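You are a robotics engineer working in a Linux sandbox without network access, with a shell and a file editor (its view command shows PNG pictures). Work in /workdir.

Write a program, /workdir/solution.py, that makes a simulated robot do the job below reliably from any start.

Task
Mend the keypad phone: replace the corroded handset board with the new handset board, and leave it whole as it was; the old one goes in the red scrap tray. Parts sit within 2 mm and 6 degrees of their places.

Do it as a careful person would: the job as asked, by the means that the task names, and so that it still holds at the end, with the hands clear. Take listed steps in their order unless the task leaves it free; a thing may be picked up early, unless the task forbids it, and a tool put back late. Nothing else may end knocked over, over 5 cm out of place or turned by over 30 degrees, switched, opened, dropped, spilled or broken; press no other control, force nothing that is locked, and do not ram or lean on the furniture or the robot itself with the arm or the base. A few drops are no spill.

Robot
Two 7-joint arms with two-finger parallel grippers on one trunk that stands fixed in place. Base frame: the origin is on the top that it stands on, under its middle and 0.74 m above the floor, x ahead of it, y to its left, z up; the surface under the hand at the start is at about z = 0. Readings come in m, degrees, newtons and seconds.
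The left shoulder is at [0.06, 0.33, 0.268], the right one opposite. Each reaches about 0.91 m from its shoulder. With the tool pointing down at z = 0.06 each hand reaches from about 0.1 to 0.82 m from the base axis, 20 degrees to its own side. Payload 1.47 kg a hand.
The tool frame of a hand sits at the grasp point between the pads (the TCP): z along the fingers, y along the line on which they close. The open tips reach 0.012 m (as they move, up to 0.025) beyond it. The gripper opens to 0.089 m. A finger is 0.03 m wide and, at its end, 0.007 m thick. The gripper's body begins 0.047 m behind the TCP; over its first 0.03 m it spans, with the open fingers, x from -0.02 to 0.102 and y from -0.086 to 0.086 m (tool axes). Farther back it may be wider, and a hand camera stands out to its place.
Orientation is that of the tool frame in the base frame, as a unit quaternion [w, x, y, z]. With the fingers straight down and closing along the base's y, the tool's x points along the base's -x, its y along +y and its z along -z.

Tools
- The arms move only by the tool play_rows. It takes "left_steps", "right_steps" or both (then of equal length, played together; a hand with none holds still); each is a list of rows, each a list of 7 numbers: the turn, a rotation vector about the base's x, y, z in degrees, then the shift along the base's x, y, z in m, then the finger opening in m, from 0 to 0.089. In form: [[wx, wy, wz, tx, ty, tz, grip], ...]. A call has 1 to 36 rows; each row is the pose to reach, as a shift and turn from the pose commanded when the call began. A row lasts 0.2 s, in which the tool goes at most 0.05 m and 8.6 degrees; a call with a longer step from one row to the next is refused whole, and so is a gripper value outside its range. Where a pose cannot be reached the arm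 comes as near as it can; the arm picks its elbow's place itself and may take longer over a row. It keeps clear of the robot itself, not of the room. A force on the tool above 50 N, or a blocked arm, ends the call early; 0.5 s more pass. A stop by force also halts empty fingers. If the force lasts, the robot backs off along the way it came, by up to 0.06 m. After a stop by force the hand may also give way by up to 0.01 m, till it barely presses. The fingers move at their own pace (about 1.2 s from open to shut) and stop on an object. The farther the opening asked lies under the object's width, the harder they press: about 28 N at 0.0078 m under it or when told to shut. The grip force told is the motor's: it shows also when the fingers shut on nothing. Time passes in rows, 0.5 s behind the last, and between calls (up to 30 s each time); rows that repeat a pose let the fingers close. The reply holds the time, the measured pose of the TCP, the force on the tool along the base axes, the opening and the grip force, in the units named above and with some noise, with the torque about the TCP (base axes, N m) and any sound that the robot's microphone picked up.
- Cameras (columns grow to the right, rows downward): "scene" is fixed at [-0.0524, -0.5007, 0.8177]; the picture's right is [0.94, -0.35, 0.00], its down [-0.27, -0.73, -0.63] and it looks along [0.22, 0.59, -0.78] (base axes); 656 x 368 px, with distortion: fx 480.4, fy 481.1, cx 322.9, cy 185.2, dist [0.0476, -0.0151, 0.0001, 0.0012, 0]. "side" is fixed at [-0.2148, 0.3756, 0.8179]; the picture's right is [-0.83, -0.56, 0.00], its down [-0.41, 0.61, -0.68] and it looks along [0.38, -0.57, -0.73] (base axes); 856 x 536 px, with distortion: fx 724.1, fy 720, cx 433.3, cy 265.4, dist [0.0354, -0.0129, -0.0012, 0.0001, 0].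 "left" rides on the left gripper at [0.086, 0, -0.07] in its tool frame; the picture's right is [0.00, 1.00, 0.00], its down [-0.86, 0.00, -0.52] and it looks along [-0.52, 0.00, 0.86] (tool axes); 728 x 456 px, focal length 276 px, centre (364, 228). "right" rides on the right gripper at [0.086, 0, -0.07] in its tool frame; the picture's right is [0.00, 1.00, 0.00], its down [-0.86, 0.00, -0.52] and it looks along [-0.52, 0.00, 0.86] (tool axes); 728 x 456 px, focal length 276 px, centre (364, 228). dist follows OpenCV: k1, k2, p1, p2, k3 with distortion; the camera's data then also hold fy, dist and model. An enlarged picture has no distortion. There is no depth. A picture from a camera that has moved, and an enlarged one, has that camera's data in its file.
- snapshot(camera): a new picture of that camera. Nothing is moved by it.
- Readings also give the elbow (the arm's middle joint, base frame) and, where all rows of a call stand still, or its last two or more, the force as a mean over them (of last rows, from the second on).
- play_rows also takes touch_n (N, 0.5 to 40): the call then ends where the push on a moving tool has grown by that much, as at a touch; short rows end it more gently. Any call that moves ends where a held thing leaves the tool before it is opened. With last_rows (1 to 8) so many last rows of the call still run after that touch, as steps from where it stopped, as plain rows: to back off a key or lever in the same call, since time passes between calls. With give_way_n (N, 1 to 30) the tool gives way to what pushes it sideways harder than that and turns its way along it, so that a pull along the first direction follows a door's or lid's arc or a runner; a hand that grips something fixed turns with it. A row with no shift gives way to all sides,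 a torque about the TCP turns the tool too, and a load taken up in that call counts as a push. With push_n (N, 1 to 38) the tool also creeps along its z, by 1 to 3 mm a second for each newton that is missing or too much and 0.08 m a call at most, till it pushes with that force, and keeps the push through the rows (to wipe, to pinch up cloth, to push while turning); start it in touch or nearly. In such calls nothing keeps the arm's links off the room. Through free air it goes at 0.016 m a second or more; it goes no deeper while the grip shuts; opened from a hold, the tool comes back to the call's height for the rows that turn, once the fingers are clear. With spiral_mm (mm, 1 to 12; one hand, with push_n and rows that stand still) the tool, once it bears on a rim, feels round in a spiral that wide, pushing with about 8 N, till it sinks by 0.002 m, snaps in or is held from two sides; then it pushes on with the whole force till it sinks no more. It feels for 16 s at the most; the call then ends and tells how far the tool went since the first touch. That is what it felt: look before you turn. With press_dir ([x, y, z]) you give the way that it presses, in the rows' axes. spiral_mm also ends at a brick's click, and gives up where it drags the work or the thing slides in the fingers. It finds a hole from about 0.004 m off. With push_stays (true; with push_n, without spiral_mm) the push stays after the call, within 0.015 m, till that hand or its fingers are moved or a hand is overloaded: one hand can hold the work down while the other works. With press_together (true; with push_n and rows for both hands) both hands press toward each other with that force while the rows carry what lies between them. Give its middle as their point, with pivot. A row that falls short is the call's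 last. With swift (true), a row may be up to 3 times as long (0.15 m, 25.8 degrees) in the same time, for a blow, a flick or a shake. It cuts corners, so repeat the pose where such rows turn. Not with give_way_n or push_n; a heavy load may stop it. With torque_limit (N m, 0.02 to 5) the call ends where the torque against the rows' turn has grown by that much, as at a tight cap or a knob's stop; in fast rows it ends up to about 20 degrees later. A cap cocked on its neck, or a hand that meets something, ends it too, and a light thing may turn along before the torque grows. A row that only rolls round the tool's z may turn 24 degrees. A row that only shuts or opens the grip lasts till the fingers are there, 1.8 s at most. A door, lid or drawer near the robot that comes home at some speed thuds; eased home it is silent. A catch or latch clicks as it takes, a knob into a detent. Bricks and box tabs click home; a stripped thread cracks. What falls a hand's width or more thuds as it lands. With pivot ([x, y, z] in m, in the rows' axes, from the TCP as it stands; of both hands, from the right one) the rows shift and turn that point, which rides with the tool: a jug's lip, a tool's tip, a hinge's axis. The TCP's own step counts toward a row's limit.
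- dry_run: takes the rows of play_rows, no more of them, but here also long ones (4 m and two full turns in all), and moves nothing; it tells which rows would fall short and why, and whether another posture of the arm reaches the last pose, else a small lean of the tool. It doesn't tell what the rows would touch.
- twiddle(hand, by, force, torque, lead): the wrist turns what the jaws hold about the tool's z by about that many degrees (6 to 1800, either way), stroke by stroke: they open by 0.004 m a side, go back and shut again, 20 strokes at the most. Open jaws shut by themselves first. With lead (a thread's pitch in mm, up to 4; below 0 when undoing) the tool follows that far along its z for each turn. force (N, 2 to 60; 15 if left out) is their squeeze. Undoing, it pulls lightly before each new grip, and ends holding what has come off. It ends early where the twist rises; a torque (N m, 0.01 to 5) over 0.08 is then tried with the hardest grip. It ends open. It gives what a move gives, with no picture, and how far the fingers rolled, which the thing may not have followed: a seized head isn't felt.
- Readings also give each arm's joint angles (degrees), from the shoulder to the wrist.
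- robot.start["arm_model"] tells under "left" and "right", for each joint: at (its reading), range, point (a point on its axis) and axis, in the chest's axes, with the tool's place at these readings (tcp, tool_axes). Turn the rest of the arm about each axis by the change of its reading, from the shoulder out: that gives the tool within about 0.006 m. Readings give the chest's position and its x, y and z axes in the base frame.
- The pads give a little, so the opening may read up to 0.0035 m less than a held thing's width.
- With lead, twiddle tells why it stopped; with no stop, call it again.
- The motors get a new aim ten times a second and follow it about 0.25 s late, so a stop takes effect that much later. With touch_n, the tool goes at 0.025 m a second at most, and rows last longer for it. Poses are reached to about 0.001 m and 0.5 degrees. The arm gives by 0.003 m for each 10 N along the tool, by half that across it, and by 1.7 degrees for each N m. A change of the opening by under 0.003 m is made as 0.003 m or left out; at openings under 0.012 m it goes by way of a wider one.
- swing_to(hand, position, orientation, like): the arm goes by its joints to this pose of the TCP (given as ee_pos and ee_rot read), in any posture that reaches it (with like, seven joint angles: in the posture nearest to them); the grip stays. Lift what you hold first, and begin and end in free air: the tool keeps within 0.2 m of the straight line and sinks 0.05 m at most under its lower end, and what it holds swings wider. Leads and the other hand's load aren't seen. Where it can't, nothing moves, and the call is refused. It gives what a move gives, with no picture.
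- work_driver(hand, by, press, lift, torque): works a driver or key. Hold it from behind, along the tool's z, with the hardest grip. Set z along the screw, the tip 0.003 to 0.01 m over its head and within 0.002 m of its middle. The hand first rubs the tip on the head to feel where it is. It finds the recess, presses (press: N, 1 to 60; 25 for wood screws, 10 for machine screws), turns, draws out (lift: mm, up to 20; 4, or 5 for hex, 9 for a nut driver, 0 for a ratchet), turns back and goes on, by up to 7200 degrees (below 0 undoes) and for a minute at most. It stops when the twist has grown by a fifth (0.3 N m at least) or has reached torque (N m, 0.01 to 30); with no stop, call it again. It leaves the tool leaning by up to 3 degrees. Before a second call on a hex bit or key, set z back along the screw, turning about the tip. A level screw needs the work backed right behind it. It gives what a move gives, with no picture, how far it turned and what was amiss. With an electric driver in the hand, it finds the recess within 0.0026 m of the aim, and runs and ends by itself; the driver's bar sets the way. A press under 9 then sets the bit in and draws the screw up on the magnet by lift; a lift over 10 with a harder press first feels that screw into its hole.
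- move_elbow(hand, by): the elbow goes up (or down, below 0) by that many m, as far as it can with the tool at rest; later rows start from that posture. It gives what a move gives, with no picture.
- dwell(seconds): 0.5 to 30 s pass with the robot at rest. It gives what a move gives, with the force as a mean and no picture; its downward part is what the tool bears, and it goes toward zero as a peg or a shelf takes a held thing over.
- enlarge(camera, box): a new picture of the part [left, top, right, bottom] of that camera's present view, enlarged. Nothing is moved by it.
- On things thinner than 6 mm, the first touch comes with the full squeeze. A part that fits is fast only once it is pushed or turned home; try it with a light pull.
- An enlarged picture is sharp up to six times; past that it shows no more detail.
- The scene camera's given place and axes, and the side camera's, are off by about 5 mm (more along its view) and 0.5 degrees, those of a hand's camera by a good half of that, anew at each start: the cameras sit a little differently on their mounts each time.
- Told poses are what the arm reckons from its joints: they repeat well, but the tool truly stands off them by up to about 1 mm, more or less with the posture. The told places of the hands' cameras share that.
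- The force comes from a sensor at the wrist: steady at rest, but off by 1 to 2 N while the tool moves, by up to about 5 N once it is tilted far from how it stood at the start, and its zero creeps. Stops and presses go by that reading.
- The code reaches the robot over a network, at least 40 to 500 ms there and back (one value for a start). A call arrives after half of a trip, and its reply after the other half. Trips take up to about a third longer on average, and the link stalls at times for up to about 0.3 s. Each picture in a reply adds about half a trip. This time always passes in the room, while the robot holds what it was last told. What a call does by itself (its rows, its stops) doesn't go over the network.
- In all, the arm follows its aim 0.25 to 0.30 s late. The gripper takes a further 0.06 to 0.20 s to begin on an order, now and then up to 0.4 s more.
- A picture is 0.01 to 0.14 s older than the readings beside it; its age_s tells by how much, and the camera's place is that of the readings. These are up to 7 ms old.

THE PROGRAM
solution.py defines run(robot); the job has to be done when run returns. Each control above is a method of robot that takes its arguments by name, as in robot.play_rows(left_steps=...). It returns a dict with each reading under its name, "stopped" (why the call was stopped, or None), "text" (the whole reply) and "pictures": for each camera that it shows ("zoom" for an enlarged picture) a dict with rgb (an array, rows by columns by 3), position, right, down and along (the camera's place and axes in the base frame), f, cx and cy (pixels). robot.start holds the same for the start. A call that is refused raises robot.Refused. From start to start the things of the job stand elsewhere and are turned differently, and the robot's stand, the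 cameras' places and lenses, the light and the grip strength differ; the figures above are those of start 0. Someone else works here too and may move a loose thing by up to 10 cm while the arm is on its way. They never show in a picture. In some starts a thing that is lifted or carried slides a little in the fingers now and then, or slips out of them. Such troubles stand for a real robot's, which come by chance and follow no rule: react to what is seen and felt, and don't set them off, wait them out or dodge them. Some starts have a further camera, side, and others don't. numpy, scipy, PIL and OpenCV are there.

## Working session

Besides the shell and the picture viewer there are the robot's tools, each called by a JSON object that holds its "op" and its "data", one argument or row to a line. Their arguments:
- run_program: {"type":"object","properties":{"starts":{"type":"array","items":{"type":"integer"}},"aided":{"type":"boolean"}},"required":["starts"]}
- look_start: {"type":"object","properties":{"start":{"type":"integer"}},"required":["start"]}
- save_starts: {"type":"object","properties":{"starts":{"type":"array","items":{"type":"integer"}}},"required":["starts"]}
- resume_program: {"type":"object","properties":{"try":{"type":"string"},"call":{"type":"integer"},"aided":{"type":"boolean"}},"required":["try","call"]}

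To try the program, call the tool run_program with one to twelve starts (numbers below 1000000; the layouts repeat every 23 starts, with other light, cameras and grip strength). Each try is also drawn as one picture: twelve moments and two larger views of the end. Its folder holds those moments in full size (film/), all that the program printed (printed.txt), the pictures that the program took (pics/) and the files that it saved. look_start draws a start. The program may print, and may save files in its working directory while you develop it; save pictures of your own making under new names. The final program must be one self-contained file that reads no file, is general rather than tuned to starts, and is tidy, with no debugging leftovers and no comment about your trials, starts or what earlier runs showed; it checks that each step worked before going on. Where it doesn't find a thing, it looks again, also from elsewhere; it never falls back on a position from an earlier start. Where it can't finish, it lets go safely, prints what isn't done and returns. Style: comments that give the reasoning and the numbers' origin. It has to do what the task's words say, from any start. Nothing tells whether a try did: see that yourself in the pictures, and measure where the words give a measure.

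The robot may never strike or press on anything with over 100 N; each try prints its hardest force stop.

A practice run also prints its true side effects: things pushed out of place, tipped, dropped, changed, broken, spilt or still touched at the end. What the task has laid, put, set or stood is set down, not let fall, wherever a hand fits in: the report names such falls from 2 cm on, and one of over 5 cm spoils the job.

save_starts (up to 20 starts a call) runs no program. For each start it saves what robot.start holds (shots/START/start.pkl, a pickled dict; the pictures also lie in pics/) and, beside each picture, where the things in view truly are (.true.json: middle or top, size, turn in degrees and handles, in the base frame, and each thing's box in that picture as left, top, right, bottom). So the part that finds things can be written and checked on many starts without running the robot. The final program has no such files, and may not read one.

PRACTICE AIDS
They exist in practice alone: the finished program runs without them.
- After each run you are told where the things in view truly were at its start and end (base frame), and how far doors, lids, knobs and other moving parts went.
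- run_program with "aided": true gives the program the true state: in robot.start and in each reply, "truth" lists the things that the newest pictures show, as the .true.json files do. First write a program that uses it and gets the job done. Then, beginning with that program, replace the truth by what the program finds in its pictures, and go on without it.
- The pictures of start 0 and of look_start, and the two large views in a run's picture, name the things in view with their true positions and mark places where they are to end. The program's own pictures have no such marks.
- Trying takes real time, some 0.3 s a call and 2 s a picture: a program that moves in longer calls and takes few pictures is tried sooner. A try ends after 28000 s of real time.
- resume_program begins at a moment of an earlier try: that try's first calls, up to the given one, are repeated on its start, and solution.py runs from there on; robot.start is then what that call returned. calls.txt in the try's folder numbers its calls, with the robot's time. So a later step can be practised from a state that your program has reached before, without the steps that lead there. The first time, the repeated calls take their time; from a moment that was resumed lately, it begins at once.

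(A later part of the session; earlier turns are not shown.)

{"op": "run_program", "data": {
  "starts": [43,44,45,46,47,48,49,50,51,52,53,54]
}}

```text
start 43: the program ran to its end; ended at 432 s after 165 calls; force stops 0; side effects: none; picture: runs/042_start43/film.png
truly, at the start (base frame, m): new handset board middle [0.072, -0.141, 0.015], turned -94.0 degrees; keypad middle [0.163, 0.0, 0.031], turned -90.0 degrees; small display middle [0.211, 0.0, 0.029], turned -90.0 degrees; front cover middle [0.19, 0.0, 0.029], turned -90.0 degrees; scrap top [0.234, -0.153, 0.006], turned -78.0 degrees; leaflet middle [0.467, -0.009, 0.133], turned -86.0 degrees; red scrap tray middle [0.234, -0.153, 0.015], turned -78.0 degrees; washer middle [0.247, -0.447, 0.015], turned -90.0 degrees; cream cover rest middle [0.185, 0.185, 0.008], turned -90.0 degrees; washer middle [0.247, -0.492, 0.015], turned -90.0 degrees; clamp jaw middle [0.18, -0.451, 0.015], turned -90.0 degrees; thumb nut middle [0.247, -0.56, 0.014], turned -90.0 degrees; grey clamp rest middle [0.185, -0.515, 0.008], turned -90.0 degrees; purple board rest middle [0.069, -0.178, 0.008], turned -94.0 degrees
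truly, at the end (base frame, m): new handset board middle [0.072, -0.141, 0.015], turned -94.0 degrees; keypad middle [0.161, 0.179, 0.01], turned -90.0 degrees; small display middle [0.249, 0.18, 0.009], turned -90.0 degrees; receiver capsule middle [0.217, 0.124, 0.013], turned -89.0 degrees; front cover middle [0.216, 0.238, 0.01], turned -90.0 degrees; corroded handset board middle [0.19, 0.0, 0.027], turned -90.0 degrees; scrap top [0.234, -0.153, 0.006], turned -78.0 degrees; washer middle [0.247, -0.492, 0.015], turned -90.0 degrees; thumb nut middle [0.247, -0.56, 0.014], turned -90.0 degrees; washer middle [0.247, -0.447, 0.015], turned -90.0 degrees; cleaned circuit board middle [0.185, -0.545, 0.015], turned -90.0 degrees; brown return box right front ear middle [0.271, 0.631, 0.002], turned to -0.0 degrees (shut 90.0, open 0.0); leaflet middle [0.469, -0.74, 0.133], turned -90.0 degrees; clamp jaw middle [0.18, -0.451, 0.015], turned -90.0 degrees; grey clamp rest middle [0.185, -0.515, 0.008], turned -90.0 degrees; mended orange phone middle [0.15, 0.465, 0.008], turned -90.0 degrees
truly, parts that move: brown return box right front ear turns from 90 (shut) to 0 (open) degrees: -0 at the start, -0 to -0 on the way, -0 at the end; brown return box inner wall turns from 90 (shut) to 0 (open) degrees: -0 at the start, -0 to -0 on the way, -0 at the end; brown return box wall top turns from 90 (shut) to 0 (open) degrees: -0 at the start, -0 to -0 on the way, -0 at the end; brown return box front wall turns from 90 (shut) to 0 (open) degrees: -0 at the start, -0 to -0 on the way, -0 at the end; brown return box right side turns from 90 (shut) to 0 (open) degrees: 0 at the start, 0 to 0 on the way, 0 at the end; brown return box left front ear turns from 90 (shut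) to 0 (open) degrees: -0 at the start, -0 to -0 on the way, -0 at the end
Trying again: the receiver capsule slipped out of the fingers.
Trying another grip: the fingers do not get down round the receiver capsule.
Stopped: it found no way there; nothing moved. Not done: take off the receiver capsule; scrap the corroded board; fit the new board; put back the receiver capsule; put back the display; put back the keypad; click the front cover on.

start 44: the program ran to its end; ended at 687 s after 425 calls; force stops 0; side effects: none; picture: runs/042_start44/film.png
truly, at the start (base frame, m): new handset board middle [0.047, -0.147, 0.015], turned -92.0 degrees; keypad middle [0.163, 0.0, 0.031], turned -90.0 degrees; small display middle [0.211, 0.0, 0.029], turned -90.0 degrees; front cover middle [0.19, 0.0, 0.029], turned -90.0 degrees; scrap top [0.25, -0.231, 0.006], turned -124.0 degrees; leaflet middle [0.472, 0.074, 0.133], turned -95.0 degrees; red scrap tray middle [0.25, -0.231, 0.015], turned -124.0 degrees; washer middle [0.247, -0.447, 0.015], turned -90.0 degrees; clamp jaw middle [0.18, -0.451, 0.015], turned -90.0 degrees; washer middle [0.247, -0.492, 0.015], turned -90.0 degrees
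truly, at the end (base frame, m): new handset board middle [0.19, 0.0, 0.027], turned -90.0 degrees; keypad middle [0.163, 0.0, 0.031], turned -90.0 degrees; small display middle [0.212, 0.0, 0.029], turned -90.0 degrees; receiver capsule middle [0.239, 0.0, 0.029], turned -90.0 degrees; front cover middle [0.19, 0.0, 0.029], turned -90.0 degrees; corroded handset board middle [0.25, -0.232, 0.007], turned 147.0 degrees; scrap top [0.25, -0.231, 0.006], turned -124.0 degrees; washer middle [0.247, -0.492, 0.015], turned -90.0 degrees; thumb nut middle [0.247, -0.56, 0.014], turned -90.0 degrees; washer middle [0.247, -0.447, 0.015], turned -90.0 degrees; cleaned circuit board middle [0.185, -0.545, 0.015], turned -90.0 degrees; brown return box right front ear middle [0.271, 0.631, 0.002], turned to -0.0 degrees (shut 90.0, open 0.0); leaflet middle [0.469, -0.74, 0.133], turned -90.0 degrees; clamp jaw middle [0.18, -0.451, 0.015], turned -90.0 degrees; grey clamp rest middle [0.185, -0.515, 0.008], turned -90.0 degrees; mended orange phone middle [0.15, 0.465, 0.008], turned -90.0 degrees
truly, parts that move: brown return box inner wall turns from 90 (shut) to 0 (open) degrees: -0 at the start, -0 to -0 on the way, -0 at the end; brown return box wall top turns from 90 (shut) to 0 (open) degrees: -0 at the start, -0 to -0 on the way, -0 at the end; brown return box front wall turns from 90 (shut) to 0 (open) degrees: -0 at the start, -0 to -0 on the way, -0 at the end; brown return box right side turns from 90 (shut) to 0 (open) degrees: 0 at the start, 0 to 0 on the way, 0 at the end; brown return box left front ear turns from 90 (shut) to 0 (open) degrees: -0 at the start, -0 to -0 on the way, -0 at the end; brown return box right front ear turns from 90 (shut) to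 0 (open) degrees: -0 at the start, -0 to -0 on the way, -0 at the end
Trying again: the receiver capsule slipped out of the fingers.
Trying again: the display does not go into its seat.
Trying again: the display does not go into its seat.

start 45: the program ran to its end; ended at 527 s after 287 calls; force stops 0; side effects: none; picture: runs/042_start45/film.png
truly, at the start (base frame, m): new handset board middle [0.079, -0.123, 0.015], turned -93.0 degrees; keypad middle [0.163, 0.0, 0.031], turned -90.0 degrees; small display middle [0.211, 0.0, 0.029], turned -90.0 degrees; front cover middle [0.19, 0.0, 0.029], turned -90.0 degrees; scrap top [0.27, -0.142, 0.006], turned -78.0 degrees; leaflet middle [0.493, 0.037, 0.133], turned -101.0 degrees; red scrap tray middle [0.27, -0.142, 0.015], turned -78.0 degrees; cream cover rest middle [0.185, 0.185, 0.008], turned -90.0 degrees; clamp jaw middle [0.18, -0.451, 0.015], turned -90.0 degrees; purple board rest middle [0.077, -0.16, 0.008], turned -93.0 degrees; clamp jaw middle [0.12, -0.451, 0.015], turned -90.0 degrees; thumb nut middle [0.247, -0.56, 0.014], turned -90.0 degrees; grey clamp rest middle [0.185, -0.515, 0.008], turned -90.0 degrees
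truly, at the end (base frame, m): new handset board middle [0.19, 0.0, 0.027], turned -90.0 degrees; keypad middle [0.163, 0.0, 0.031], turned -90.0 degrees; small display middle [0.212, 0.0, 0.029], turned -90.0 degrees; receiver capsule middle [0.24, 0.0, 0.029], turned -90.0 degrees; front cover middle [0.19, 0.0, 0.029], turned -90.0 degrees; corroded handset board middle [0.27, -0.143, 0.007], turned -169.0 degrees; scrap top [0.27, -0.142, 0.006], turned -78.0 degrees; washer middle [0.247, -0.492, 0.015], turned -90.0 degrees; thumb nut middle [0.247, -0.56, 0.014], turned -90.0 degrees; washer middle [0.247, -0.447, 0.015], turned -90.0 degrees; cleaned circuit board middle [0.185, -0.545, 0.015], turned -90.0 degrees; leaflet middle [0.469, -0.74, 0.133], turned -90.0 degrees; clamp jaw middle [0.18, -0.451, 0.015], turned -90.0 degrees; grey clamp rest middle [0.185, -0.515, 0.008], turned -90.0 degrees; mended orange phone middle [0.15, 0.465, 0.008], turned -90.0 degrees; brown return box inner wall middle [0.15, 0.577, 0.002], turned to -0.0 degrees (shut 90.0, open 0.0)
truly, parts that move: brown return box inner wall turns from 90 (shut) to 0 (open) degrees: -0 at the start, -0 to -0 on the way, -0 at the end; brown return box front wall turns from 90 (shut) to 0 (open) degrees: -0 at the start, -0 to -0 on the way, -0 at the end; brown return box left front ear turns from 90 (shut) to 0 (open) degrees: -0 at the start, -0 to -0 on the way, -0 at the end

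start 46: the program ran to its end; ended at 575 s after 338 calls; force stops 0; side effects: none; picture: runs/042_start46/film.png
truly, at the start (base frame, m): new handset board middle [0.108, -0.139, 0.015], turned -98.0 degrees; keypad middle [0.163, 0.0, 0.031], turned -90.0 degrees; small display middle [0.211, 0.0, 0.029], turned -90.0 degrees; front cover middle [0.19, 0.0, 0.029], turned -90.0 degrees; scrap top [0.27, -0.207, 0.006], turned -84.0 degrees; leaflet middle [0.486, 0.122, 0.133], turned -89.0 degrees; red scrap tray middle [0.27, -0.207, 0.015], turned -84.0 degrees; clamp jaw middle [0.18, -0.451, 0.015], turned -90.0 degrees; cream cover rest middle [0.185, 0.185, 0.008], turned -90.0 degrees; thumb nut middle [0.247, -0.56, 0.014], turned -90.0 degrees; grey clamp rest middle [0.185, -0.515, 0.008], turned -90.0 degrees; leaflet middle [0.469, -0.74, 0.133], turned -90.0 degrees
truly, at the end (base frame, m): new handset board middle [0.19, 0.0, 0.027], turned -90.0 degrees; keypad middle [0.163, 0.0, 0.031], turned -90.0 degrees; small display middle [0.211, 0.0, 0.029], turned -90.0 degrees; receiver capsule middle [0.239, 0.0, 0.029], turned -90.0 degrees; front cover middle [0.19, 0.0, 0.029], turned -90.0 degrees; corroded handset board middle [0.27, -0.207, 0.007], turned -174.0 degrees; scrap top [0.27, -0.207, 0.006], turned -84.0 degrees; washer middle [0.247, -0.492, 0.015], turned -90.0 degrees; thumb nut middle [0.247, -0.56, 0.014], turned -90.0 degrees; washer middle [0.247, -0.447, 0.015], turned -90.0 degrees; cleaned circuit board middle [0.185, -0.545, 0.015], turned -90.0 degrees; leaflet middle [0.469, -0.74, 0.133], turned -90.0 degrees; brown return box right front ear middle [0.271, 0.631, 0.002], turned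 to -0.0 degrees (shut 90.0, open 0.0); clamp jaw middle [0.18, -0.451, 0.015], turned -90.0 degrees; grey clamp rest middle [0.185, -0.515, 0.008], turned -90.0 degrees; mended orange phone middle [0.15, 0.465, 0.008], turned -90.0 degrees
truly, parts that move: brown return box right front ear turns from 90 (shut) to 0 (open) degrees: -0 at the start, -0 to -0 on the way, -0 at the end; brown return box inner wall turns from 90 (shut) to 0 (open) degrees: -0 at the start, -0 to -0 on the way, -0 at the end; brown return box wall top turns from 90 (shut) to 0 (open) degrees: -0 at the start, -0 to -0 on the way, -0 at the end; brown return box front wall turns from 90 (shut) to 0 (open) degrees: -0 at the start, -0 to -0 on the way, -0 at the end; brown return box right side turns from 90 (shut) to 0 (open) degrees: 0 at the start, 0 to 0 on the way, 0 at the end
Trying again: the receiver capsule slipped out of the fingers.

start 47: the program ran to its end; ended at 480 s after 277 calls; force stops 0; side effects: none; picture: runs/042_start47/film.png
truly, at the start (base frame, m): new handset board middle [0.102, -0.14, 0.015], turned -89.0 degrees; keypad middle [0.163, 0.0, 0.031], turned -90.0 degrees; small display middle [0.211, 0.0, 0.029], turned -90.0 degrees; front cover middle [0.19, 0.0, 0.029], turned -90.0 degrees; scrap top [0.267, -0.162, 0.006], turned -110.0 degrees; leaflet middle [0.475, -0.034, 0.133], turned -97.0 degrees; red scrap tray middle [0.267, -0.162, 0.015], turned -110.0 degrees; cream cover rest middle [0.185, 0.185, 0.008], turned -90.0 degrees; washer middle [0.247, -0.447, 0.015], turned -90.0 degrees; washer middle [0.247, -0.492, 0.015], turned -90.0 degrees; clamp jaw middle [0.18, -0.451, 0.015], turned -90.0 degrees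; purple board rest middle [0.103, -0.178, 0.008], turned -89.0 degrees; clamp jaw middle [0.12, -0.451, 0.015], turned -90.0 degrees; thumb nut middle [0.247, -0.56, 0.014], turned -90.0 degrees; grey clamp rest middle [0.185, -0.515, 0.008], turned -90.0 degrees
truly, at the end (base frame, m): new handset board middle [0.19, 0.0, 0.027], turned -90.0 degrees; keypad middle [0.163, 0.0, 0.031], turned -90.0 degrees; small display middle [0.212, 0.0, 0.029], turned -90.0 degrees; receiver capsule middle [0.239, 0.0, 0.029], turned -89.0 degrees; front cover middle [0.19, 0.0, 0.029], turned -90.0 degrees; corroded handset board middle [0.268, -0.163, 0.007], turned 160.0 degrees; scrap top [0.267, -0.162, 0.006], turned -110.0 degrees; washer middle [0.247, -0.492, 0.015], turned -90.0 degrees; thumb nut middle [0.247, -0.56, 0.014], turned -90.0 degrees; washer middle [0.247, -0.447, 0.015], turned -90.0 degrees; cleaned circuit board middle [0.185, -0.545, 0.015], turned -90.0 degrees; leaflet middle [0.469, -0.74, 0.133], turned -90.0 degrees; brown return box right front ear middle [0.271, 0.631, 0.002], turned to -0.0 degrees (shut 90.0, open 0.0); clamp jaw middle [0.18, -0.451, 0.015], turned -90.0 degrees; grey clamp rest middle [0.185, -0.515, 0.008], turned -90.0 degrees; mended orange phone middle [0.15, 0.465, 0.008], turned -90.0 degrees
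truly, parts that move: brown return box right front ear turns from 90 (shut) to 0 (open) degrees: -0 at the start, -0 to -0 on the way, -0 at the end; brown return box inner wall turns from 90 (shut) to 0 (open) degrees: -0 at the start, -0 to -0 on the way, -0 at the end; brown return box wall top turns from 90 (shut) to 0 (open) degrees: -0 at the start, -0 to -0 on the way, -0 at the end; brown return box front wall turns from 90 (shut) to 0 (open) degrees: -0 at the start, -0 to -0 on the way, -0 at the end; brown return box left front ear turns from 90 (shut) to 0 (open) degrees: -0 at the start, -0 to -0 on the way, -0 at the end

start 48: the program ran to its end; ended at 497 s after 296 calls; force stops 0; side effects: none; picture: runs/042_start48/film.png
truly, at the start (base frame, m): new handset board middle [0.055, -0.126, 0.015], turned -69.0 degrees; keypad middle [0.163, 0.0, 0.031], turned -90.0 degrees; small display middle [0.211, 0.0, 0.029], turned -90.0 degrees; front cover middle [0.19, 0.0, 0.029], turned -90.0 degrees; scrap top [0.273, -0.203, 0.006], turned -111.0 degrees; leaflet middle [0.501, -0.071, 0.133], turned -93.0 degrees; red scrap tray middle [0.273, -0.203, 0.015], turned -111.0 degrees; cream cover rest middle [0.185, 0.185, 0.008], turned -90.0 degrees; clamp jaw middle [0.18, -0.451, 0.015], turned -90.0 degrees; purple board rest middle [0.069, -0.161, 0.008], turned -69.0 degrees; grey clamp rest middle [0.185, -0.515, 0.008], turned -90.0 degrees
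truly, at the end (base frame, m): new handset board middle [0.19, 0.0, 0.027], turned -90.0 degrees; keypad middle [0.163, 0.001, 0.031], turned -90.0 degrees; small display middle [0.212, 0.0, 0.029], turned -90.0 degrees; receiver capsule middle [0.24, 0.0, 0.029], turned -90.0 degrees; front cover middle [0.19, 0.0, 0.029], turned -90.0 degrees; corroded handset board middle [0.273, -0.204, 0.007], turned 159.0 degrees; scrap top [0.273, -0.203, 0.006], turned -111.0 degrees; washer middle [0.247, -0.492, 0.015], turned -90.0 degrees; thumb nut middle [0.247, -0.56, 0.014], turned -90.0 degrees; washer middle [0.247, -0.447, 0.015], turned -90.0 degrees; cleaned circuit board middle [0.185, -0.545, 0.015], turned -90.0 degrees; leaflet middle [0.469, -0.74, 0.133], turned -90.0 degrees; brown return box right front ear middle [0.271, 0.631, 0.002], turned to -0.0 degrees (shut 90.0, open 0.0); clamp jaw middle [0.18, -0.451, 0.015], turned -90.0 degrees; grey clamp rest middle [0.185, -0.515, 0.008], turned -90.0 degrees; mended orange phone middle [0.15, 0.465, 0.008], turned -90.0 degrees
truly, parts that move: brown return box right front ear turns from 90 (shut) to 0 (open) degrees: -0 at the start, -0 to -0 on the way, -0 at the end; brown return box inner wall turns from 90 (shut) to 0 (open) degrees: -0 at the start, -0 to -0 on the way, -0 at the end; brown return box wall top turns from 90 (shut) to 0 (open) degrees: -0 at the start, -0 to -0 on the way, -0 at the end; brown return box front wall turns from 90 (shut) to 0 (open) degrees: -0 at the start, -0 to -0 on the way, -0 at the end; brown return box right side turns from 90 (shut) to 0 (open) degrees: 0 at the start, 0 to 0 on the way, 0 at the end; brown return box left front ear turns from 90 (shut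) to 0 (open) degrees: -0 at the start, -0 to -0 on the way, -0 at the end

start 49: the program ran to its end; ended at 504 s after 289 calls; force stops 0; side effects: none; picture: runs/042_start49/film.png
truly, at the start (base frame, m): new handset board middle [0.095, -0.132, 0.015], turned -100.0 degrees; keypad middle [0.163, 0.0, 0.031], turned -90.0 degrees; small display middle [0.211, 0.0, 0.029], turned -90.0 degrees; front cover middle [0.19, 0.0, 0.029], turned -90.0 degrees; scrap top [0.258, -0.142, 0.006], turned -64.0 degrees; leaflet middle [0.486, 0.099, 0.133], turned -88.0 degrees; red scrap tray middle [0.258, -0.142, 0.015], turned -64.0 degrees; cream cover rest middle [0.185, 0.185, 0.008], turned -90.0 degrees; purple board rest middle [0.089, -0.169, 0.008], turned -100.0 degrees; washer middle [0.247, -0.447, 0.015], turned -90.0 degrees
truly, at the end (base frame, m): new handset board middle [0.19, 0.0, 0.027], turned -90.0 degrees; keypad middle [0.163, 0.0, 0.031], turned -90.0 degrees; small display middle [0.212, 0.0, 0.029], turned -90.0 degrees; receiver capsule middle [0.239, 0.0, 0.029], turned -90.0 degrees; front cover middle [0.19, 0.0, 0.029], turned -90.0 degrees; corroded handset board middle [0.258, -0.142, 0.007], turned -154.0 degrees; scrap top [0.258, -0.142, 0.006], turned -64.0 degrees; washer middle [0.247, -0.492, 0.015], turned -90.0 degrees; thumb nut middle [0.247, -0.56, 0.014], turned -90.0 degrees; washer middle [0.247, -0.447, 0.015], turned -90.0 degrees; cleaned circuit board middle [0.185, -0.545, 0.015], turned -90.0 degrees; brown return box right front ear middle [0.271, 0.631, 0.002], turned to -0.0 degrees (shut 90.0, open 0.0); leaflet middle [0.469, -0.74, 0.133], turned -90.0 degrees;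 clamp jaw middle [0.18, -0.451, 0.015], turned -90.0 degrees; grey clamp rest middle [0.185, -0.515, 0.008], turned -90.0 degrees; mended orange phone middle [0.15, 0.465, 0.008], turned -90.0 degrees
truly, parts that move: brown return box right front ear turns from 90 (shut) to 0 (open) degrees: -0 at the start, -0 to -0 on the way, -0 at the end; brown return box inner wall turns from 90 (shut) to 0 (open) degrees: -0 at the start, -0 to -0 on the way, -0 at the end; brown return box wall top turns from 90 (shut) to 0 (open) degrees: -0 at the start, -0 to -0 on the way, -0 at the end; brown return box front wall turns from 90 (shut) to 0 (open) degrees: -0 at the start, -0 to -0 on the way, -0 at the end; brown return box right side turns from 90 (shut) to 0 (open) degrees: 0 at the start, 0 to 0 on the way, 0 at the end

start 50: the program ran to its end; ended at 708 s after 222 calls; force stops 0; side effects: none; picture: runs/042_start50/film.png
truly, at the start (base frame, m): new handset board middle [0.114, -0.145, 0.015], turned -90.0 degrees; keypad middle [0.163, 0.0, 0.031], turned -90.0 degrees; small display middle [0.211, 0.0, 0.029], turned -90.0 degrees; front cover middle [0.19, 0.0, 0.029], turned -90.0 degrees; scrap top [0.261, -0.216, 0.006], turned -89.0 degrees; leaflet middle [0.501, 0.066, 0.133], turned -82.0 degrees; red scrap tray middle [0.261, -0.216, 0.015], turned -89.0 degrees; washer middle [0.247, -0.447, 0.015], turned -90.0 degrees; washer middle [0.247, -0.492, 0.015], turned -90.0 degrees; clamp jaw middle [0.18, -0.451, 0.015], turned -90.0 degrees; purple board rest middle [0.114, -0.183, 0.008], turned -90.0 degrees; cream cover rest middle [0.185, 0.185, 0.008], turned -90.0 degrees; thumb nut middle [0.247,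 -0.56, 0.014], turned -90.0 degrees; grey clamp rest middle [0.185, -0.515, 0.008], turned -90.0 degrees
truly, at the end (base frame, m): new handset board middle [0.114, -0.145, 0.015], turned -90.0 degrees; keypad middle [0.162, 0.18, 0.01], turned -90.0 degrees; small display middle [0.25, 0.181, 0.009], turned -90.0 degrees; receiver capsule middle [0.228, 0.064, 0.009], turned 88.0 degrees; front cover middle [0.217, 0.238, 0.01], turned -90.0 degrees; corroded handset board middle [0.19, 0.0, 0.027], turned -90.0 degrees; scrap top [0.261, -0.216, 0.006], turned -89.0 degrees; washer middle [0.247, -0.492, 0.015], turned -90.0 degrees; thumb nut middle [0.247, -0.56, 0.014], turned -90.0 degrees; washer middle [0.247, -0.447, 0.015], turned -90.0 degrees; cleaned circuit board middle [0.185, -0.545, 0.015], turned -90.0 degrees; brown return box right front ear middle [0.271, 0.631, 0.002], turned to -0.0 degrees (shut 90.0, open 0.0); leaflet middle [0.469, -0.74, 0.133], turned -90.0 degrees; clamp jaw middle [0.18, -0.451, 0.015], turned -90.0 degrees; grey clamp rest middle [0.185, -0.515, 0.008], turned -90.0 degrees; mended orange phone middle [0.15, 0.465, 0.008], turned -90.0 degrees
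truly, parts that move: brown return box right front ear turns from 90 (shut) to 0 (open) degrees: -0 at the start, -0 to -0 on the way, -0 at the end; brown return box inner wall turns from 90 (shut) to 0 (open) degrees: -0 at the start, -0 to -0 on the way, -0 at the end; brown return box wall top turns from 90 (shut) to 0 (open) degrees: -0 at the start, -0 to -0 on the way, -0 at the end; brown return box front wall turns from 90 (shut) to 0 (open) degrees: -0 at the start, -0 to -0 on the way, -0 at the end; brown return box right side turns from 90 (shut) to 0 (open) degrees: 0 at the start, 0 to 0 on the way, 0 at the end; brown return box left front ear turns from 90 (shut) to 0 (open) degrees: -0 at the start, -0 to -0 on the way, -0 at the end
Trying again: the receiver capsule slipped out of the fingers.
Stopped: the receiver capsule is nowhere to be seen. Not done: take off the receiver capsule; scrap the corroded board; fit the new board; put back the receiver capsule; put back the display; put back the keypad; click the front cover on.

start 51: the program ran to its end; ended at 540 s after 305 calls; force stops 0; side effects: none; picture: runs/042_start51/film.png
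truly, at the start (base frame, m): new handset board middle [0.066, -0.115, 0.015], turned -103.0 degrees; keypad middle [0.163, 0.0, 0.031], turned -90.0 degrees; small display middle [0.211, 0.0, 0.029], turned -90.0 degrees; front cover middle [0.19, 0.0, 0.029], turned -90.0 degrees; scrap top [0.216, -0.211, 0.006], turned -102.0 degrees; leaflet middle [0.478, 0.096, 0.133], turned -88.0 degrees; red scrap tray middle [0.216, -0.211, 0.015], turned -102.0 degrees; clamp jaw middle [0.18, -0.451, 0.015], turned -90.0 degrees; cream cover rest middle [0.185, 0.185, 0.008], turned -90.0 degrees; thumb nut middle [0.247, -0.56, 0.014], turned -90.0 degrees; grey clamp rest middle [0.185, -0.515, 0.008], turned -90.0 degrees; clamp jaw middle [0.12, -0.451, 0.015], turned -90.0 degrees; cleaned circuit board middle [0.185, -0.545, 0.015], turned -90.0 degrees
truly, at the end (base frame, m): new handset board middle [0.19, 0.0, 0.027], turned -90.0 degrees; keypad middle [0.163, 0.0, 0.031], turned -90.0 degrees; small display middle [0.212, 0.001, 0.029], turned -90.0 degrees; receiver capsule middle [0.239, 0.0, 0.029], turned -90.0 degrees; front cover middle [0.19, 0.0, 0.029], turned -90.0 degrees; corroded handset board middle [0.217, -0.211, 0.007], turned 168.0 degrees; scrap top [0.216, -0.211, 0.006], turned -102.0 degrees; washer middle [0.247, -0.492, 0.015], turned -90.0 degrees; thumb nut middle [0.247, -0.56, 0.014], turned -90.0 degrees; washer middle [0.247, -0.447, 0.015], turned -90.0 degrees; cleaned circuit board middle [0.185, -0.545, 0.015], turned -90.0 degrees; leaflet middle [0.469, -0.74, 0.133], turned -90.0 degrees; brown return box right front ear middle [0.271, 0.631, 0.002], turned to -0.0 degrees (shut 90.0, open 0.0); clamp jaw middle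 [0.18, -0.451, 0.015], turned -90.0 degrees; grey clamp rest middle [0.185, -0.515, 0.008], turned -90.0 degrees; mended orange phone middle [0.15, 0.465, 0.008], turned -90.0 degrees
truly, parts that move: brown return box right front ear turns from 90 (shut) to 0 (open) degrees: -0 at the start, -0 to -0 on the way, -0 at the end; brown return box inner wall turns from 90 (shut) to 0 (open) degrees: -0 at the start, -0 to -0 on the way, -0 at the end; brown return box front wall turns from 90 (shut) to 0 (open) degrees: -0 at the start, -0 to -0 on the way, -0 at the end; brown return box right side turns from 90 (shut) to 0 (open) degrees: 0 at the start, 0 to 0 on the way, 0 at the end; brown return box left front ear turns from 90 (shut) to 0 (open) degrees: -0 at the start, -0 to -0 on the way, -0 at the end

start 52: the program ran to its end; ended at 475 s after 282 calls; force stops 0; side effects: none; picture: runs/042_start52/film.png
truly, at the start (base frame, m): new handset board middle [0.099, -0.148, 0.015], turned -85.0 degrees; keypad middle [0.163, 0.0, 0.031], turned -90.0 degrees; small display middle [0.211, 0.0, 0.029], turned -90.0 degrees; front cover middle [0.19, 0.0, 0.029], turned -90.0 degrees; scrap top [0.3, -0.17, 0.006], turned -111.0 degrees; leaflet middle [0.496, -0.033, 0.133], turned -91.0 degrees; red scrap tray middle [0.3, -0.17, 0.015], turned -111.0 degrees; cream cover rest middle [0.185, 0.185, 0.008], turned -90.0 degrees; clamp jaw middle [0.18, -0.451, 0.015], turned -90.0 degrees; purple board rest middle [0.102, -0.186, 0.008], turned -85.0 degrees; thumb nut middle [0.247, -0.56, 0.014], turned -90.0 degrees; grey clamp rest middle [0.185, -0.515, 0.008], turned -90.0 degrees
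truly, at the end (base frame, m): new handset board middle [0.19, 0.0, 0.027], turned -90.0 degrees; keypad middle [0.163, 0.0, 0.031], turned -90.0 degrees; small display middle [0.212, 0.0, 0.029], turned -90.0 degrees; receiver capsule middle [0.239, 0.0, 0.029], turned -90.0 degrees; front cover middle [0.19, 0.0, 0.029], turned -90.0 degrees; corroded handset board middle [0.3, -0.171, 0.007], turned 158.0 degrees; scrap top [0.3, -0.17, 0.006], turned -111.0 degrees; washer middle [0.247, -0.492, 0.015], turned -90.0 degrees; thumb nut middle [0.247, -0.56, 0.014], turned -90.0 degrees; washer middle [0.247, -0.447, 0.015], turned -90.0 degrees; cleaned circuit board middle [0.185, -0.545, 0.015], turned -90.0 degrees; leaflet middle [0.469, -0.74, 0.133], turned -90.0 degrees; brown return box right front ear middle [0.271, 0.631, 0.002], turned to -0.0 degrees (shut 90.0, open 0.0); clamp jaw middle [0.18, -0.451, 0.015], turned -90.0 degrees; grey clamp rest middle [0.185, -0.515, 0.008], turned -90.0 degrees; mended orange phone middle [0.15, 0.465, 0.008], turned -90.0 degrees
truly, parts that move: brown return box right front ear turns from 90 (shut) to 0 (open) degrees: -0 at the start, -0 to -0 on the way, -0 at the end; brown return box inner wall turns from 90 (shut) to 0 (open) degrees: -0 at the start, -0 to -0 on the way, -0 at the end; brown return box wall top turns from 90 (shut) to 0 (open) degrees: -0 at the start, -0 to -0 on the way, -0 at the end; brown return box front wall turns from 90 (shut) to 0 (open) degrees: -0 at the start, -0 to -0 on the way, -0 at the end; brown return box right side turns from 90 (shut) to 0 (open) degrees: 0 at the start, 0 to 0 on the way, 0 at the end

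start 53: the program ran to its end; ended at 1030 s after 423 calls; force stops 0; side effects: none; picture: runs/042_start53/film.png
truly, at the start (base frame, m): new handset board middle [0.092, -0.113, 0.015], turned -100.0 degrees; keypad middle [0.163, 0.0, 0.031], turned -90.0 degrees; small display middle [0.211, 0.0, 0.029], turned -90.0 degrees; front cover middle [0.19, 0.0, 0.029], turned -90.0 degrees; scrap top [0.256, -0.219, 0.006], turned -93.0 degrees; leaflet middle [0.484, 0.052, 0.133], turned -96.0 degrees; red scrap tray middle [0.256, -0.219, 0.015], turned -93.0 degrees; cream cover rest middle [0.185, 0.185, 0.008], turned -90.0 degrees; clamp jaw middle [0.18, -0.451, 0.015], turned -90.0 degrees
truly, at the end (base frame, m): new handset board middle [0.19, 0.0, 0.027], turned -90.0 degrees; keypad middle [0.164, 0.0, 0.031], turned -90.0 degrees; small display middle [0.212, 0.0, 0.029], turned -90.0 degrees; receiver capsule middle [0.239, -0.001, 0.029], turned -90.0 degrees; front cover middle [0.19, 0.0, 0.029], turned -90.0 degrees; corroded handset board middle [0.256, -0.22, 0.007], turned 176.0 degrees; scrap top [0.256, -0.219, 0.006], turned -93.0 degrees; washer middle [0.247, -0.492, 0.015], turned -90.0 degrees; thumb nut middle [0.247, -0.56, 0.014], turned -90.0 degrees; washer middle [0.247, -0.447, 0.015], turned -90.0 degrees; cleaned circuit board middle [0.185, -0.545, 0.015], turned -90.0 degrees; leaflet middle [0.469, -0.74, 0.133], turned -90.0 degrees; brown return box right front ear middle [0.271, 0.631, 0.002], turned to -0.0 degrees (shut 90.0, open 0.0); clamp jaw middle [0.18, -0.451, 0.015], turned -90.0 degrees; grey clamp rest middle [0.185, -0.515, 0.008], turned -90.0 degrees; mended orange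 phone middle [0.15, 0.465, 0.008], turned -90.0 degrees
truly, parts that move: brown return box right front ear turns from 90 (shut) to 0 (open) degrees: -0 at the start, -0 to -0 on the way, -0 at the end; brown return box inner wall turns from 90 (shut) to 0 (open) degrees: -0 at the start, -0 to -0 on the way, -0 at the end; brown return box wall top turns from 90 (shut) to 0 (open) degrees: -0 at the start, -0 to -0 on the way, -0 at the end; brown return box front wall turns from 90 (shut) to 0 (open) degrees: -0 at the start, -0 to -0 on the way, -0 at the end; brown return box right side turns from 90 (shut) to 0 (open) degrees: 0 at the start, 0 to 0 on the way, 0 at the end; brown return box left front ear turns from 90 (shut) to 0 (open) degrees: -0 at the start, -0 to -0 on the way, -0 at the end
Trying again: the receiver capsule slipped out of the fingers.
Trying another grip: the receiver capsule does not show between the fingers.

start 54: the program ran to its end; ended at 655 s after 320 calls; force stops 0; side effects: none; picture: runs/042_start54/film.png
truly, at the start (base frame, m): new handset board middle [0.086, -0.101, 0.015], turned -89.0 degrees; keypad middle [0.163, 0.0, 0.031], turned -90.0 degrees; small display middle [0.211, 0.0, 0.029], turned -90.0 degrees; front cover middle [0.19, 0.0, 0.029], turned -90.0 degrees; scrap top [0.245, -0.216, 0.006], turned -83.0 degrees; leaflet middle [0.501, -0.09, 0.133], turned -91.0 degrees; red scrap tray middle [0.245, -0.216, 0.015], turned -83.0 degrees; washer middle [0.247, -0.447, 0.015], turned -90.0 degrees; washer middle [0.247, -0.492, 0.015], turned -90.0 degrees; clamp jaw middle [0.18, -0.451, 0.015], turned -90.0 degrees; cream cover rest middle [0.185, 0.185, 0.008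], turned -90.0 degrees; purple board rest middle [0.086, -0.139, 0.008], turned -89.0 degrees; clamp jaw middle [0.12, -0.451, 0.015], turned -90.0 degrees; thumb nut middle [0.247, -0.56, 0.014], turned -90.0 degrees; grey clamp rest middle [0.185, -0.515, 0.008], turned -90.0 degrees
truly, at the end (base frame, m): new handset board middle [0.19, 0.0, 0.027], turned -90.0 degrees; keypad middle [0.163, 0.0, 0.031], turned -90.0 degrees; small display middle [0.212, 0.0, 0.029], turned -90.0 degrees; receiver capsule middle [0.24, 0.0, 0.029], turned -90.0 degrees; front cover middle [0.19, 0.0, 0.029], turned -90.0 degrees; corroded handset board middle [0.246, -0.217, 0.007], turned -173.0 degrees; scrap top [0.245, -0.216, 0.006], turned -83.0 degrees; washer middle [0.247, -0.492, 0.015], turned -90.0 degrees; thumb nut middle [0.247, -0.56, 0.014], turned -90.0 degrees; washer middle [0.247, -0.447, 0.015], turned -90.0 degrees; cleaned circuit board middle [0.185, -0.545, 0.015], turned -90.0 degrees; leaflet middle [0.469, -0.74, 0.133], turned -90.0 degrees; brown return box right front ear middle [0.271, 0.631, 0.002], turned to -0.0 degrees (shut 90.0, open 0.0); clamp jaw middle [0.18, -0.451, 0.015], turned -90.0 degrees; grey clamp rest middle [0.185, -0.515, 0.008], turned -90.0 degrees; mended orange phone middle [0.15, 0.465, 0.008], turned -90.0 degrees
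truly, parts that move: brown return box right front ear turns from 90 (shut) to 0 (open) degrees: -0 at the start, -0 to -0 on the way, -0 at the end; brown return box inner wall turns from 90 (shut) to 0 (open) degrees: -0 at the start, -0 to -0 on the way, -0 at the end; brown return box wall top turns from 90 (shut) to 0 (open) degrees: -0 at the start, -0 to -0 on the way, -0 at the end; brown return box front wall turns from 90 (shut) to 0 (open) degrees: -0 at the start, -0 to -0 on the way, -0 at the end; brown return box left front ear turns from 90 (shut) to 0 (open) degrees: -0 at the start, -0 to -0 on the way, -0 at the end
Trying again: the receiver capsule slipped out of the fingers.
```

```bash
cd /workdir; for r in $(grep -l "capsule slipped" runs/0[2-4]*/printed.txt | xargs -n1 dirname); do echo "== $r"; n=$(grep -n "capsule slipped" $r/log.txt | head -1 | cut -d: -f1); head -$n $r/log.txt | tail -22 | grep -v "misfit\|> \|look" | tail -8 | sed -e 's/^ *//' -e 's/ J \[.*//' -e 's/(right hand): the//' | cut -c1-135; done
```

```text
== runs/020_start12
#84 t145 r (239.50 0.90 59.70|0.11 -0.11 -0.11) F [0.5, -0.4, 0.5] w14.0 19.9 
#85 t146 r (239.50 0.50 66.60|0.11 -0.11 -0.11) F [0.4, 0.1, 0.2] w14.0 20.1 
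grip (0.06 0.11 26.87|0.10 -0.39 -0.24)
#87 t150 r (205.40 187.00 65.50|0.11 -0.23 0.11) F [0.3, -0.2, 0.4] w14.0 19.5 
grip (0.01 0.05 26.88|0.00 -0.50 -0.09)
#89 t152 r (205.50 186.40 45.00|0.12 -0.69 -0.34) F [0.3, 0.0, 0.4] w14.0 20.1 
#90 t154 r (205.30 186.10 41.60|0.12 -0.69 -0.34) F [0.4, -0.1, 0.5] w5.6 0.0 stopped in row 7  held thing left the tool; the commanded
PRINT Trying again: the receiver capsule slipped out of the fingers.
== runs/021_start5
#79 t134 r (239.40 0.60 59.10|0.11 -0.11 0.11) F [0.2, 0.0, -0.2] w20.0 0.2 
#80 t136 r (239.30 0.60 54.50|0.11 -0.11 0.11) F [0.2, 0.0, 0.5] w20.0 0.0 stopped in row 11  force on the tool changed by as much as w
#82 t138 r (239.40 0.80 54.60|0.12 -0.46 -0.23) F [0.1, 0.3, 0.1] w13.9 17.6 
#83 t141 r (239.40 0.40 60.40|0.12 -0.46 -0.23) F [0.0, 0.2, -0.1] w13.9 17.4 
#84 t142 r (239.20 0.40 66.00|0.12 -0.46 -0.23) F [0.1, 0.0, -0.1] w13.9 17.6 
grip (-0.09 0.40 27.06|-0.15 -0.30 -0.76)
#86 t146 r (206.00 186.20 66.00|0.12 -0.11 -0.69) F [0.3, 0.0, -0.1] w6.7 0.0 stopped in row 16  held thing left the tool; the commande
PRINT Trying again: the receiver capsule slipped out of the fingers.
== runs/021_start7
#80 t138 r (239.80 0.20 58.90|-0.12 0.34 -0.23) F [0.0, 0.0, -0.3] w19.9 0.1 
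#81 t141 r (240.10 0.10 54.00|-0.12 0.34 -0.23) F [-0.1, -0.2, 0.2] w19.9 0.1 stopped in row 12  force on the tool changed by as much a
#83 t143 r (240.10 0.20 54.00|-0.12 0.34 -0.23) F [-0.1, -0.1, -0.2] w14.0 20.7 
#84 t145 r (240.00 0.20 59.50|-0.12 0.34 -0.23) F [-0.3, -0.3, -0.7] w14.0 20.4 
#85 t146 r (240.00 -0.10 66.20|-0.12 0.34 -0.23) F [0.1, -0.2, -0.8] w14.0 20.4 
grip (0.42 0.14 26.99|0.04 0.17 -0.30)
#87 t149 r (213.00 151.00 65.30|0.00 0.00 -0.23) F [-0.1, -0.2, -0.9] w5.9 0.0 stopped in row 13  held thing left the tool; the command
PRINT Trying again: the receiver capsule slipped out of the fingers.
== runs/028_start22
#166 t273 r (238.40 -0.10 59.20|-0.11 0.11 -0.34) F [-0.3, 0.6, -0.3] w20.0 0.1 
#167 t276 r (239.00 -0.50 53.80|0.34 -0.23 0.23) F [-0.4, 0.3, 0.4] w20.0 0.0 stopped in row 11  force on the tool changed by as much a
#169 t278 r (238.90 -0.50 54.00|0.34 -0.23 0.23) F [-0.6, 0.2, 0.5] w14.1 22.2 
#170 t280 r (238.90 0.30 60.00|0.34 -0.23 0.23) F [-0.5, 0.3, -0.4] w14.1 22.3 
#171 t281 r (238.60 -0.20 65.80|0.34 -0.23 0.23) F [-0.6, 0.0, -0.3] w14.1 22.1 
grip (-0.64 0.39 26.80|0.26 -1.00 -0.71)
#173 t284 r (212.30 152.00 66.80|0.00 -0.69 -0.57) F [-0.6, 0.3, -0.5] w4.8 0.1 stopped in row 9  held thing left the tool; the command
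PRINT Trying again: the receiver capsule slipped out of the fingers.
== runs/030_start34
#95 t188 r (239.50 0.40 59.40|-0.34 -0.11 0.00) F [0.2, -0.3, 0.2] w20.0 0.1 
#96 t191 r (239.70 0.60 54.20|-0.34 0.00 -0.00) F [0.0, -0.4, 0.8] w20.0 0.1 stopped in row 11  force on the tool changed by as much as
#98 t193 r (239.70 0.60 54.10|-0.34 0.00 -0.00) F [0.1, -0.4, 0.3] w14.0 18.0 
#99 t195 r (239.40 0.00 59.80|-0.34 0.00 -0.00) F [0.0, -0.4, 0.2] w14.0 18.4 
#100 t197 r (239.20 -0.30 65.90|-0.34 0.00 -0.00) F [0.1, -0.4, 0.2] w14.0 18.5 
grip (-0.15 0.13 26.69|-0.02 -0.40 -0.29)
#102 t201 r (207.50 186.00 65.20|-0.34 -0.23 -0.34) F [0.2, -0.6, 0.1] w6.7 0.1 stopped in row 11  held thing left the tool; the comman
PRINT Trying again: the receiver capsule slipped out of the fingers.
== runs/030_start35
#86 t172 r (238.30 -0.40 57.90|0.00 0.34 -0.00) F [0.3, -0.2, -0.1] w20.0 0.0 
#87 t175 r (238.30 -0.60 53.20|-0.11 -0.11 0.00) F [0.1, 0.1, 0.2] w20.0 0.1 stopped in row 10  force on the tool changed by as much as
#89 t177 r (238.30 -0.50 53.30|-0.11 -0.11 0.00) F [0.1, 0.2, 0.4] w14.0 17.6 
#90 t180 r (238.70 -0.10 59.30|-0.11 -0.11 0.11) F [0.1, 0.0, -0.1] w14.0 17.4 
#91 t181 r (238.60 0.00 65.90|-0.11 -0.11 0.11) F [0.1, 0.0, -0.3] w14.0 16.5 
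grip (-0.06 0.01 26.96|-0.07 -0.06 0.01)
#93 t184 r (217.50 115.10 66.20|-0.11 -0.11 -0.11) F [0.2, 0.1, 0.0] w6.8 0.1 stopped in row 8  held thing left the tool; the commanded
PRINT Trying again: the receiver capsule slipped out of the fingers.
== runs/030_start36
#87 t191 r (238.00 -1.10 65.50|-0.11 -0.11 -0.11) F [-0.3, 0.4, 0.0] w19.9 0.0 
#89 t193 r (238.00 -1.30 57.70|-0.11 -0.11 -0.11) F [-0.2, 0.3, -0.1] w19.9 0.1 
#90 t196 r (238.20 -1.20 52.20|-0.11 0.46 0.11) F [-0.6, 0.1, 0.4] w19.9 0.0 stopped in row 11  force on the tool changed by as much as
#92 t199 r (238.20 -1.20 52.20|-0.11 0.46 0.11) F [-0.4, 0.1, 0.2] w13.9 20.0 
#93 t202 r (237.90 -1.20 58.40|-0.11 0.46 0.11) F [-0.4, 0.1, 0.0] w13.9 19.8 
#94 t203 r (237.90 -1.50 66.20|-0.11 0.46 0.11) F [0.1, 0.0, 0.2] w6.0 0.1 stopped in row 4  held thing left the tool; the commanded po
PRINT Trying again: the receiver capsule slipped out of the fingers.
== runs/042_start43
#91 t169 r (238.80 -0.30 57.20|0.57 0.11 0.23) F [-0.2, 0.3, 0.5] w19.9 0.1 
#92 t172 r (238.90 -0.30 52.30|0.57 0.11 0.23) F [-0.3, 0.3, 1.0] w19.9 0.0 stopped in row 13  force on the tool changed by as much as 
#94 t174 r (238.80 -0.40 52.40|0.57 0.11 0.12) F [-0.2, 0.1, 0.9] w14.0 18.9 
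#95 t176 r (238.90 -0.10 58.60|0.69 0.11 0.23) F [-0.3, 0.3, 0.1] w14.0 19.1 
#96 t178 r (238.60 -0.50 65.60|0.69 0.11 0.23) F [-0.3, 0.5, -0.1] w14.0 19.7 
grip (-0.04 -0.46 26.92|0.30 -0.71 0.89)
#98 t181 r (209.40 154.10 65.80|0.45 -0.58 0.91) F [-0.4, 0.2, 0.3] w5.9 0.1 stopped in row 9  held thing left the tool; the commanded 
PRINT Trying again: the receiver capsule slipped out of the fingers.
== runs/042_start44
#95 t172 r (238.90 0.20 59.50|-0.34 0.00 -0.00) F [-0.2, -0.1, 0.0] w14.1 19.8 
#96 t174 r (239.10 0.10 66.30|-0.34 -0.11 0.00) F [-0.2, 0.0, 0.1] w14.1 19.6 
grip (0.47 0.70 26.77|-0.10 0.18 -1.46)
#98 t177 r (205.90 186.30 65.80|-0.12 0.34 -1.15) F [-0.3, 0.1, 0.2] w14.1 20.3 
grip (0.47 0.79 26.74|0.02 0.26 -1.67)
#100 t179 r (205.80 186.50 45.60|-0.12 0.34 -1.83) F [-0.2, 0.1, 0.0] w14.1 19.3 
#101 t180 r (205.90 186.60 43.30|-0.12 0.34 -1.83) F [-0.1, 0.1, 0.1] w6.1 0.0 stopped in row 4  held thing left the tool; the commande
PRINT Trying again: the receiver capsule slipped out of the fingers.
== runs/042_start46
#89 t164 r (238.20 0.20 59.50|-0.46 -0.23 -0.11) F [-0.3, -0.1, 0.2] w20.1 0.1 
#90 t167 r (238.60 0.50 53.60|-0.46 -0.23 -0.11) F [-0.2, -0.2, 0.4] w20.1 0.1 stopped in row 11  force on the tool changed by as much 
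#92 t169 r (238.30 0.40 53.60|-0.11 0.00 -0.00) F [-0.3, -0.1, -0.2] w13.9 19.3 
#93 t171 r (238.30 0.50 59.60|-0.11 0.00 -0.00) F [-0.3, -0.2, -0.1] w13.9 19.6 
#94 t172 r (238.20 0.60 66.10|-0.11 0.00 -0.00) F [-0.1, -0.3, -0.4] w13.9 19.4 
grip (0.09 0.18 26.62|0.28 0.54 -0.44)
#96 t175 r (216.50 121.80 66.10|0.34 0.34 -0.23) F [-0.3, -0.2, 0.0] w6.0 0.0 stopped in row 8  held thing left the tool; the commanded
PRINT Trying again: the receiver capsule slipped out of the fingers.
== runs/042_start50
#85 t163 r (239.20 -0.20 59.00|-0.92 0.23 -0.12) F [0.1, 0.1, 0.0] w19.9 0.1 
#86 t166 r (238.80 -0.60 53.70|-1.38 -0.34 0.00) F [0.2, 0.1, 0.5] w19.9 0.0 stopped in row 11  force on the tool changed by as much as
#88 t168 r (238.80 -0.60 53.70|-1.38 -0.34 0.00) F [0.1, 0.1, -0.1] w14.0 19.3 
#89 t171 r (239.30 -0.30 59.70|-1.38 -0.34 0.00) F [0.1, 0.1, -0.2] w14.0 19.3 
#90 t172 r (239.20 -0.50 66.30|-1.38 -0.34 0.00) F [0.2, 0.1, -0.1] w14.0 19.3 
grip (-0.32 0.06 26.80|-0.22 -0.34 -0.14)
#92 t175 r (218.30 115.20 66.20|-0.46 -0.12 -0.11) F [0.4, 0.1, -0.1] w6.2 0.0 stopped in row 8  held thing left the tool; the commande
PRINT Trying again: the receiver capsule slipped out of the fingers.
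== runs/042_start53
#89 t190 r (239.90 0.90 59.00|0.00 0.00 0.11) F [0.3, -0.1, 0.2] w19.9 0.1 
#90 t193 r (239.40 0.60 54.10|0.00 0.00 0.11) F [0.3, 0.0, 1.0] w19.9 0.0 stopped in row 11  force on the tool changed by as much as wa
#92 t196 r (239.40 0.50 54.10|0.00 0.00 0.11) F [0.3, -0.1, 0.5] w13.9 19.6 
#93 t198 r (239.60 0.50 59.40|0.00 0.00 0.11) F [0.3, -0.1, -0.1] w13.9 20.0 
#94 t200 r (238.70 0.90 66.20|0.00 0.00 0.11) F [0.2, -0.2, 0.5] w13.9 19.3 
grip (-0.15 0.20 26.88|0.02 -0.41 -0.51)
#96 t202 r (228.80 60.30 67.10|0.12 -0.34 -0.34) F [0.1, -0.3, 0.2] w6.0 0.1 stopped in row 5  held thing left the tool; the commanded 
PRINT Trying again: the receiver capsule slipped out of the fingers.
== runs/042_start54
#95 t204 r (240.50 0.50 59.40|-0.46 0.12 0.34) F [-0.1, 0.0, 0.0] w20.1 0.0 
#96 t206 r (238.80 -0.50 59.20|-0.11 -0.11 -0.23) F [0.0, -0.1, 0.4] w20.1 0.0 
#97 t208 r (239.50 0.40 59.10|0.23 -0.00 0.23) F [0.2, -0.2, 0.5] w20.1 0.0 
#98 t212 r (240.40 0.20 53.50|-0.34 0.12 0.23) F [0.2, 0.0, 0.8] w20.1 0.0 stopped in row 11  force on the tool changed by as much as w
#100 t214 r (240.40 0.00 53.60|-0.34 0.11 0.11) F [-0.1, 0.0, 0.4] w13.9 22.8 
#101 t217 r (240.10 -0.30 59.40|-0.34 0.11 0.11) F [0.0, 0.2, 0.1] w13.9 23.1 
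#102 t218 r (240.00 -0.50 66.30|-0.34 0.11 0.11) F [0.2, 0.1, 0.2] w4.8 0.1 stopped in row 4  held thing left the tool; the commanded p
PRINT Trying again: the receiver capsule slipped out of the fingers.
```

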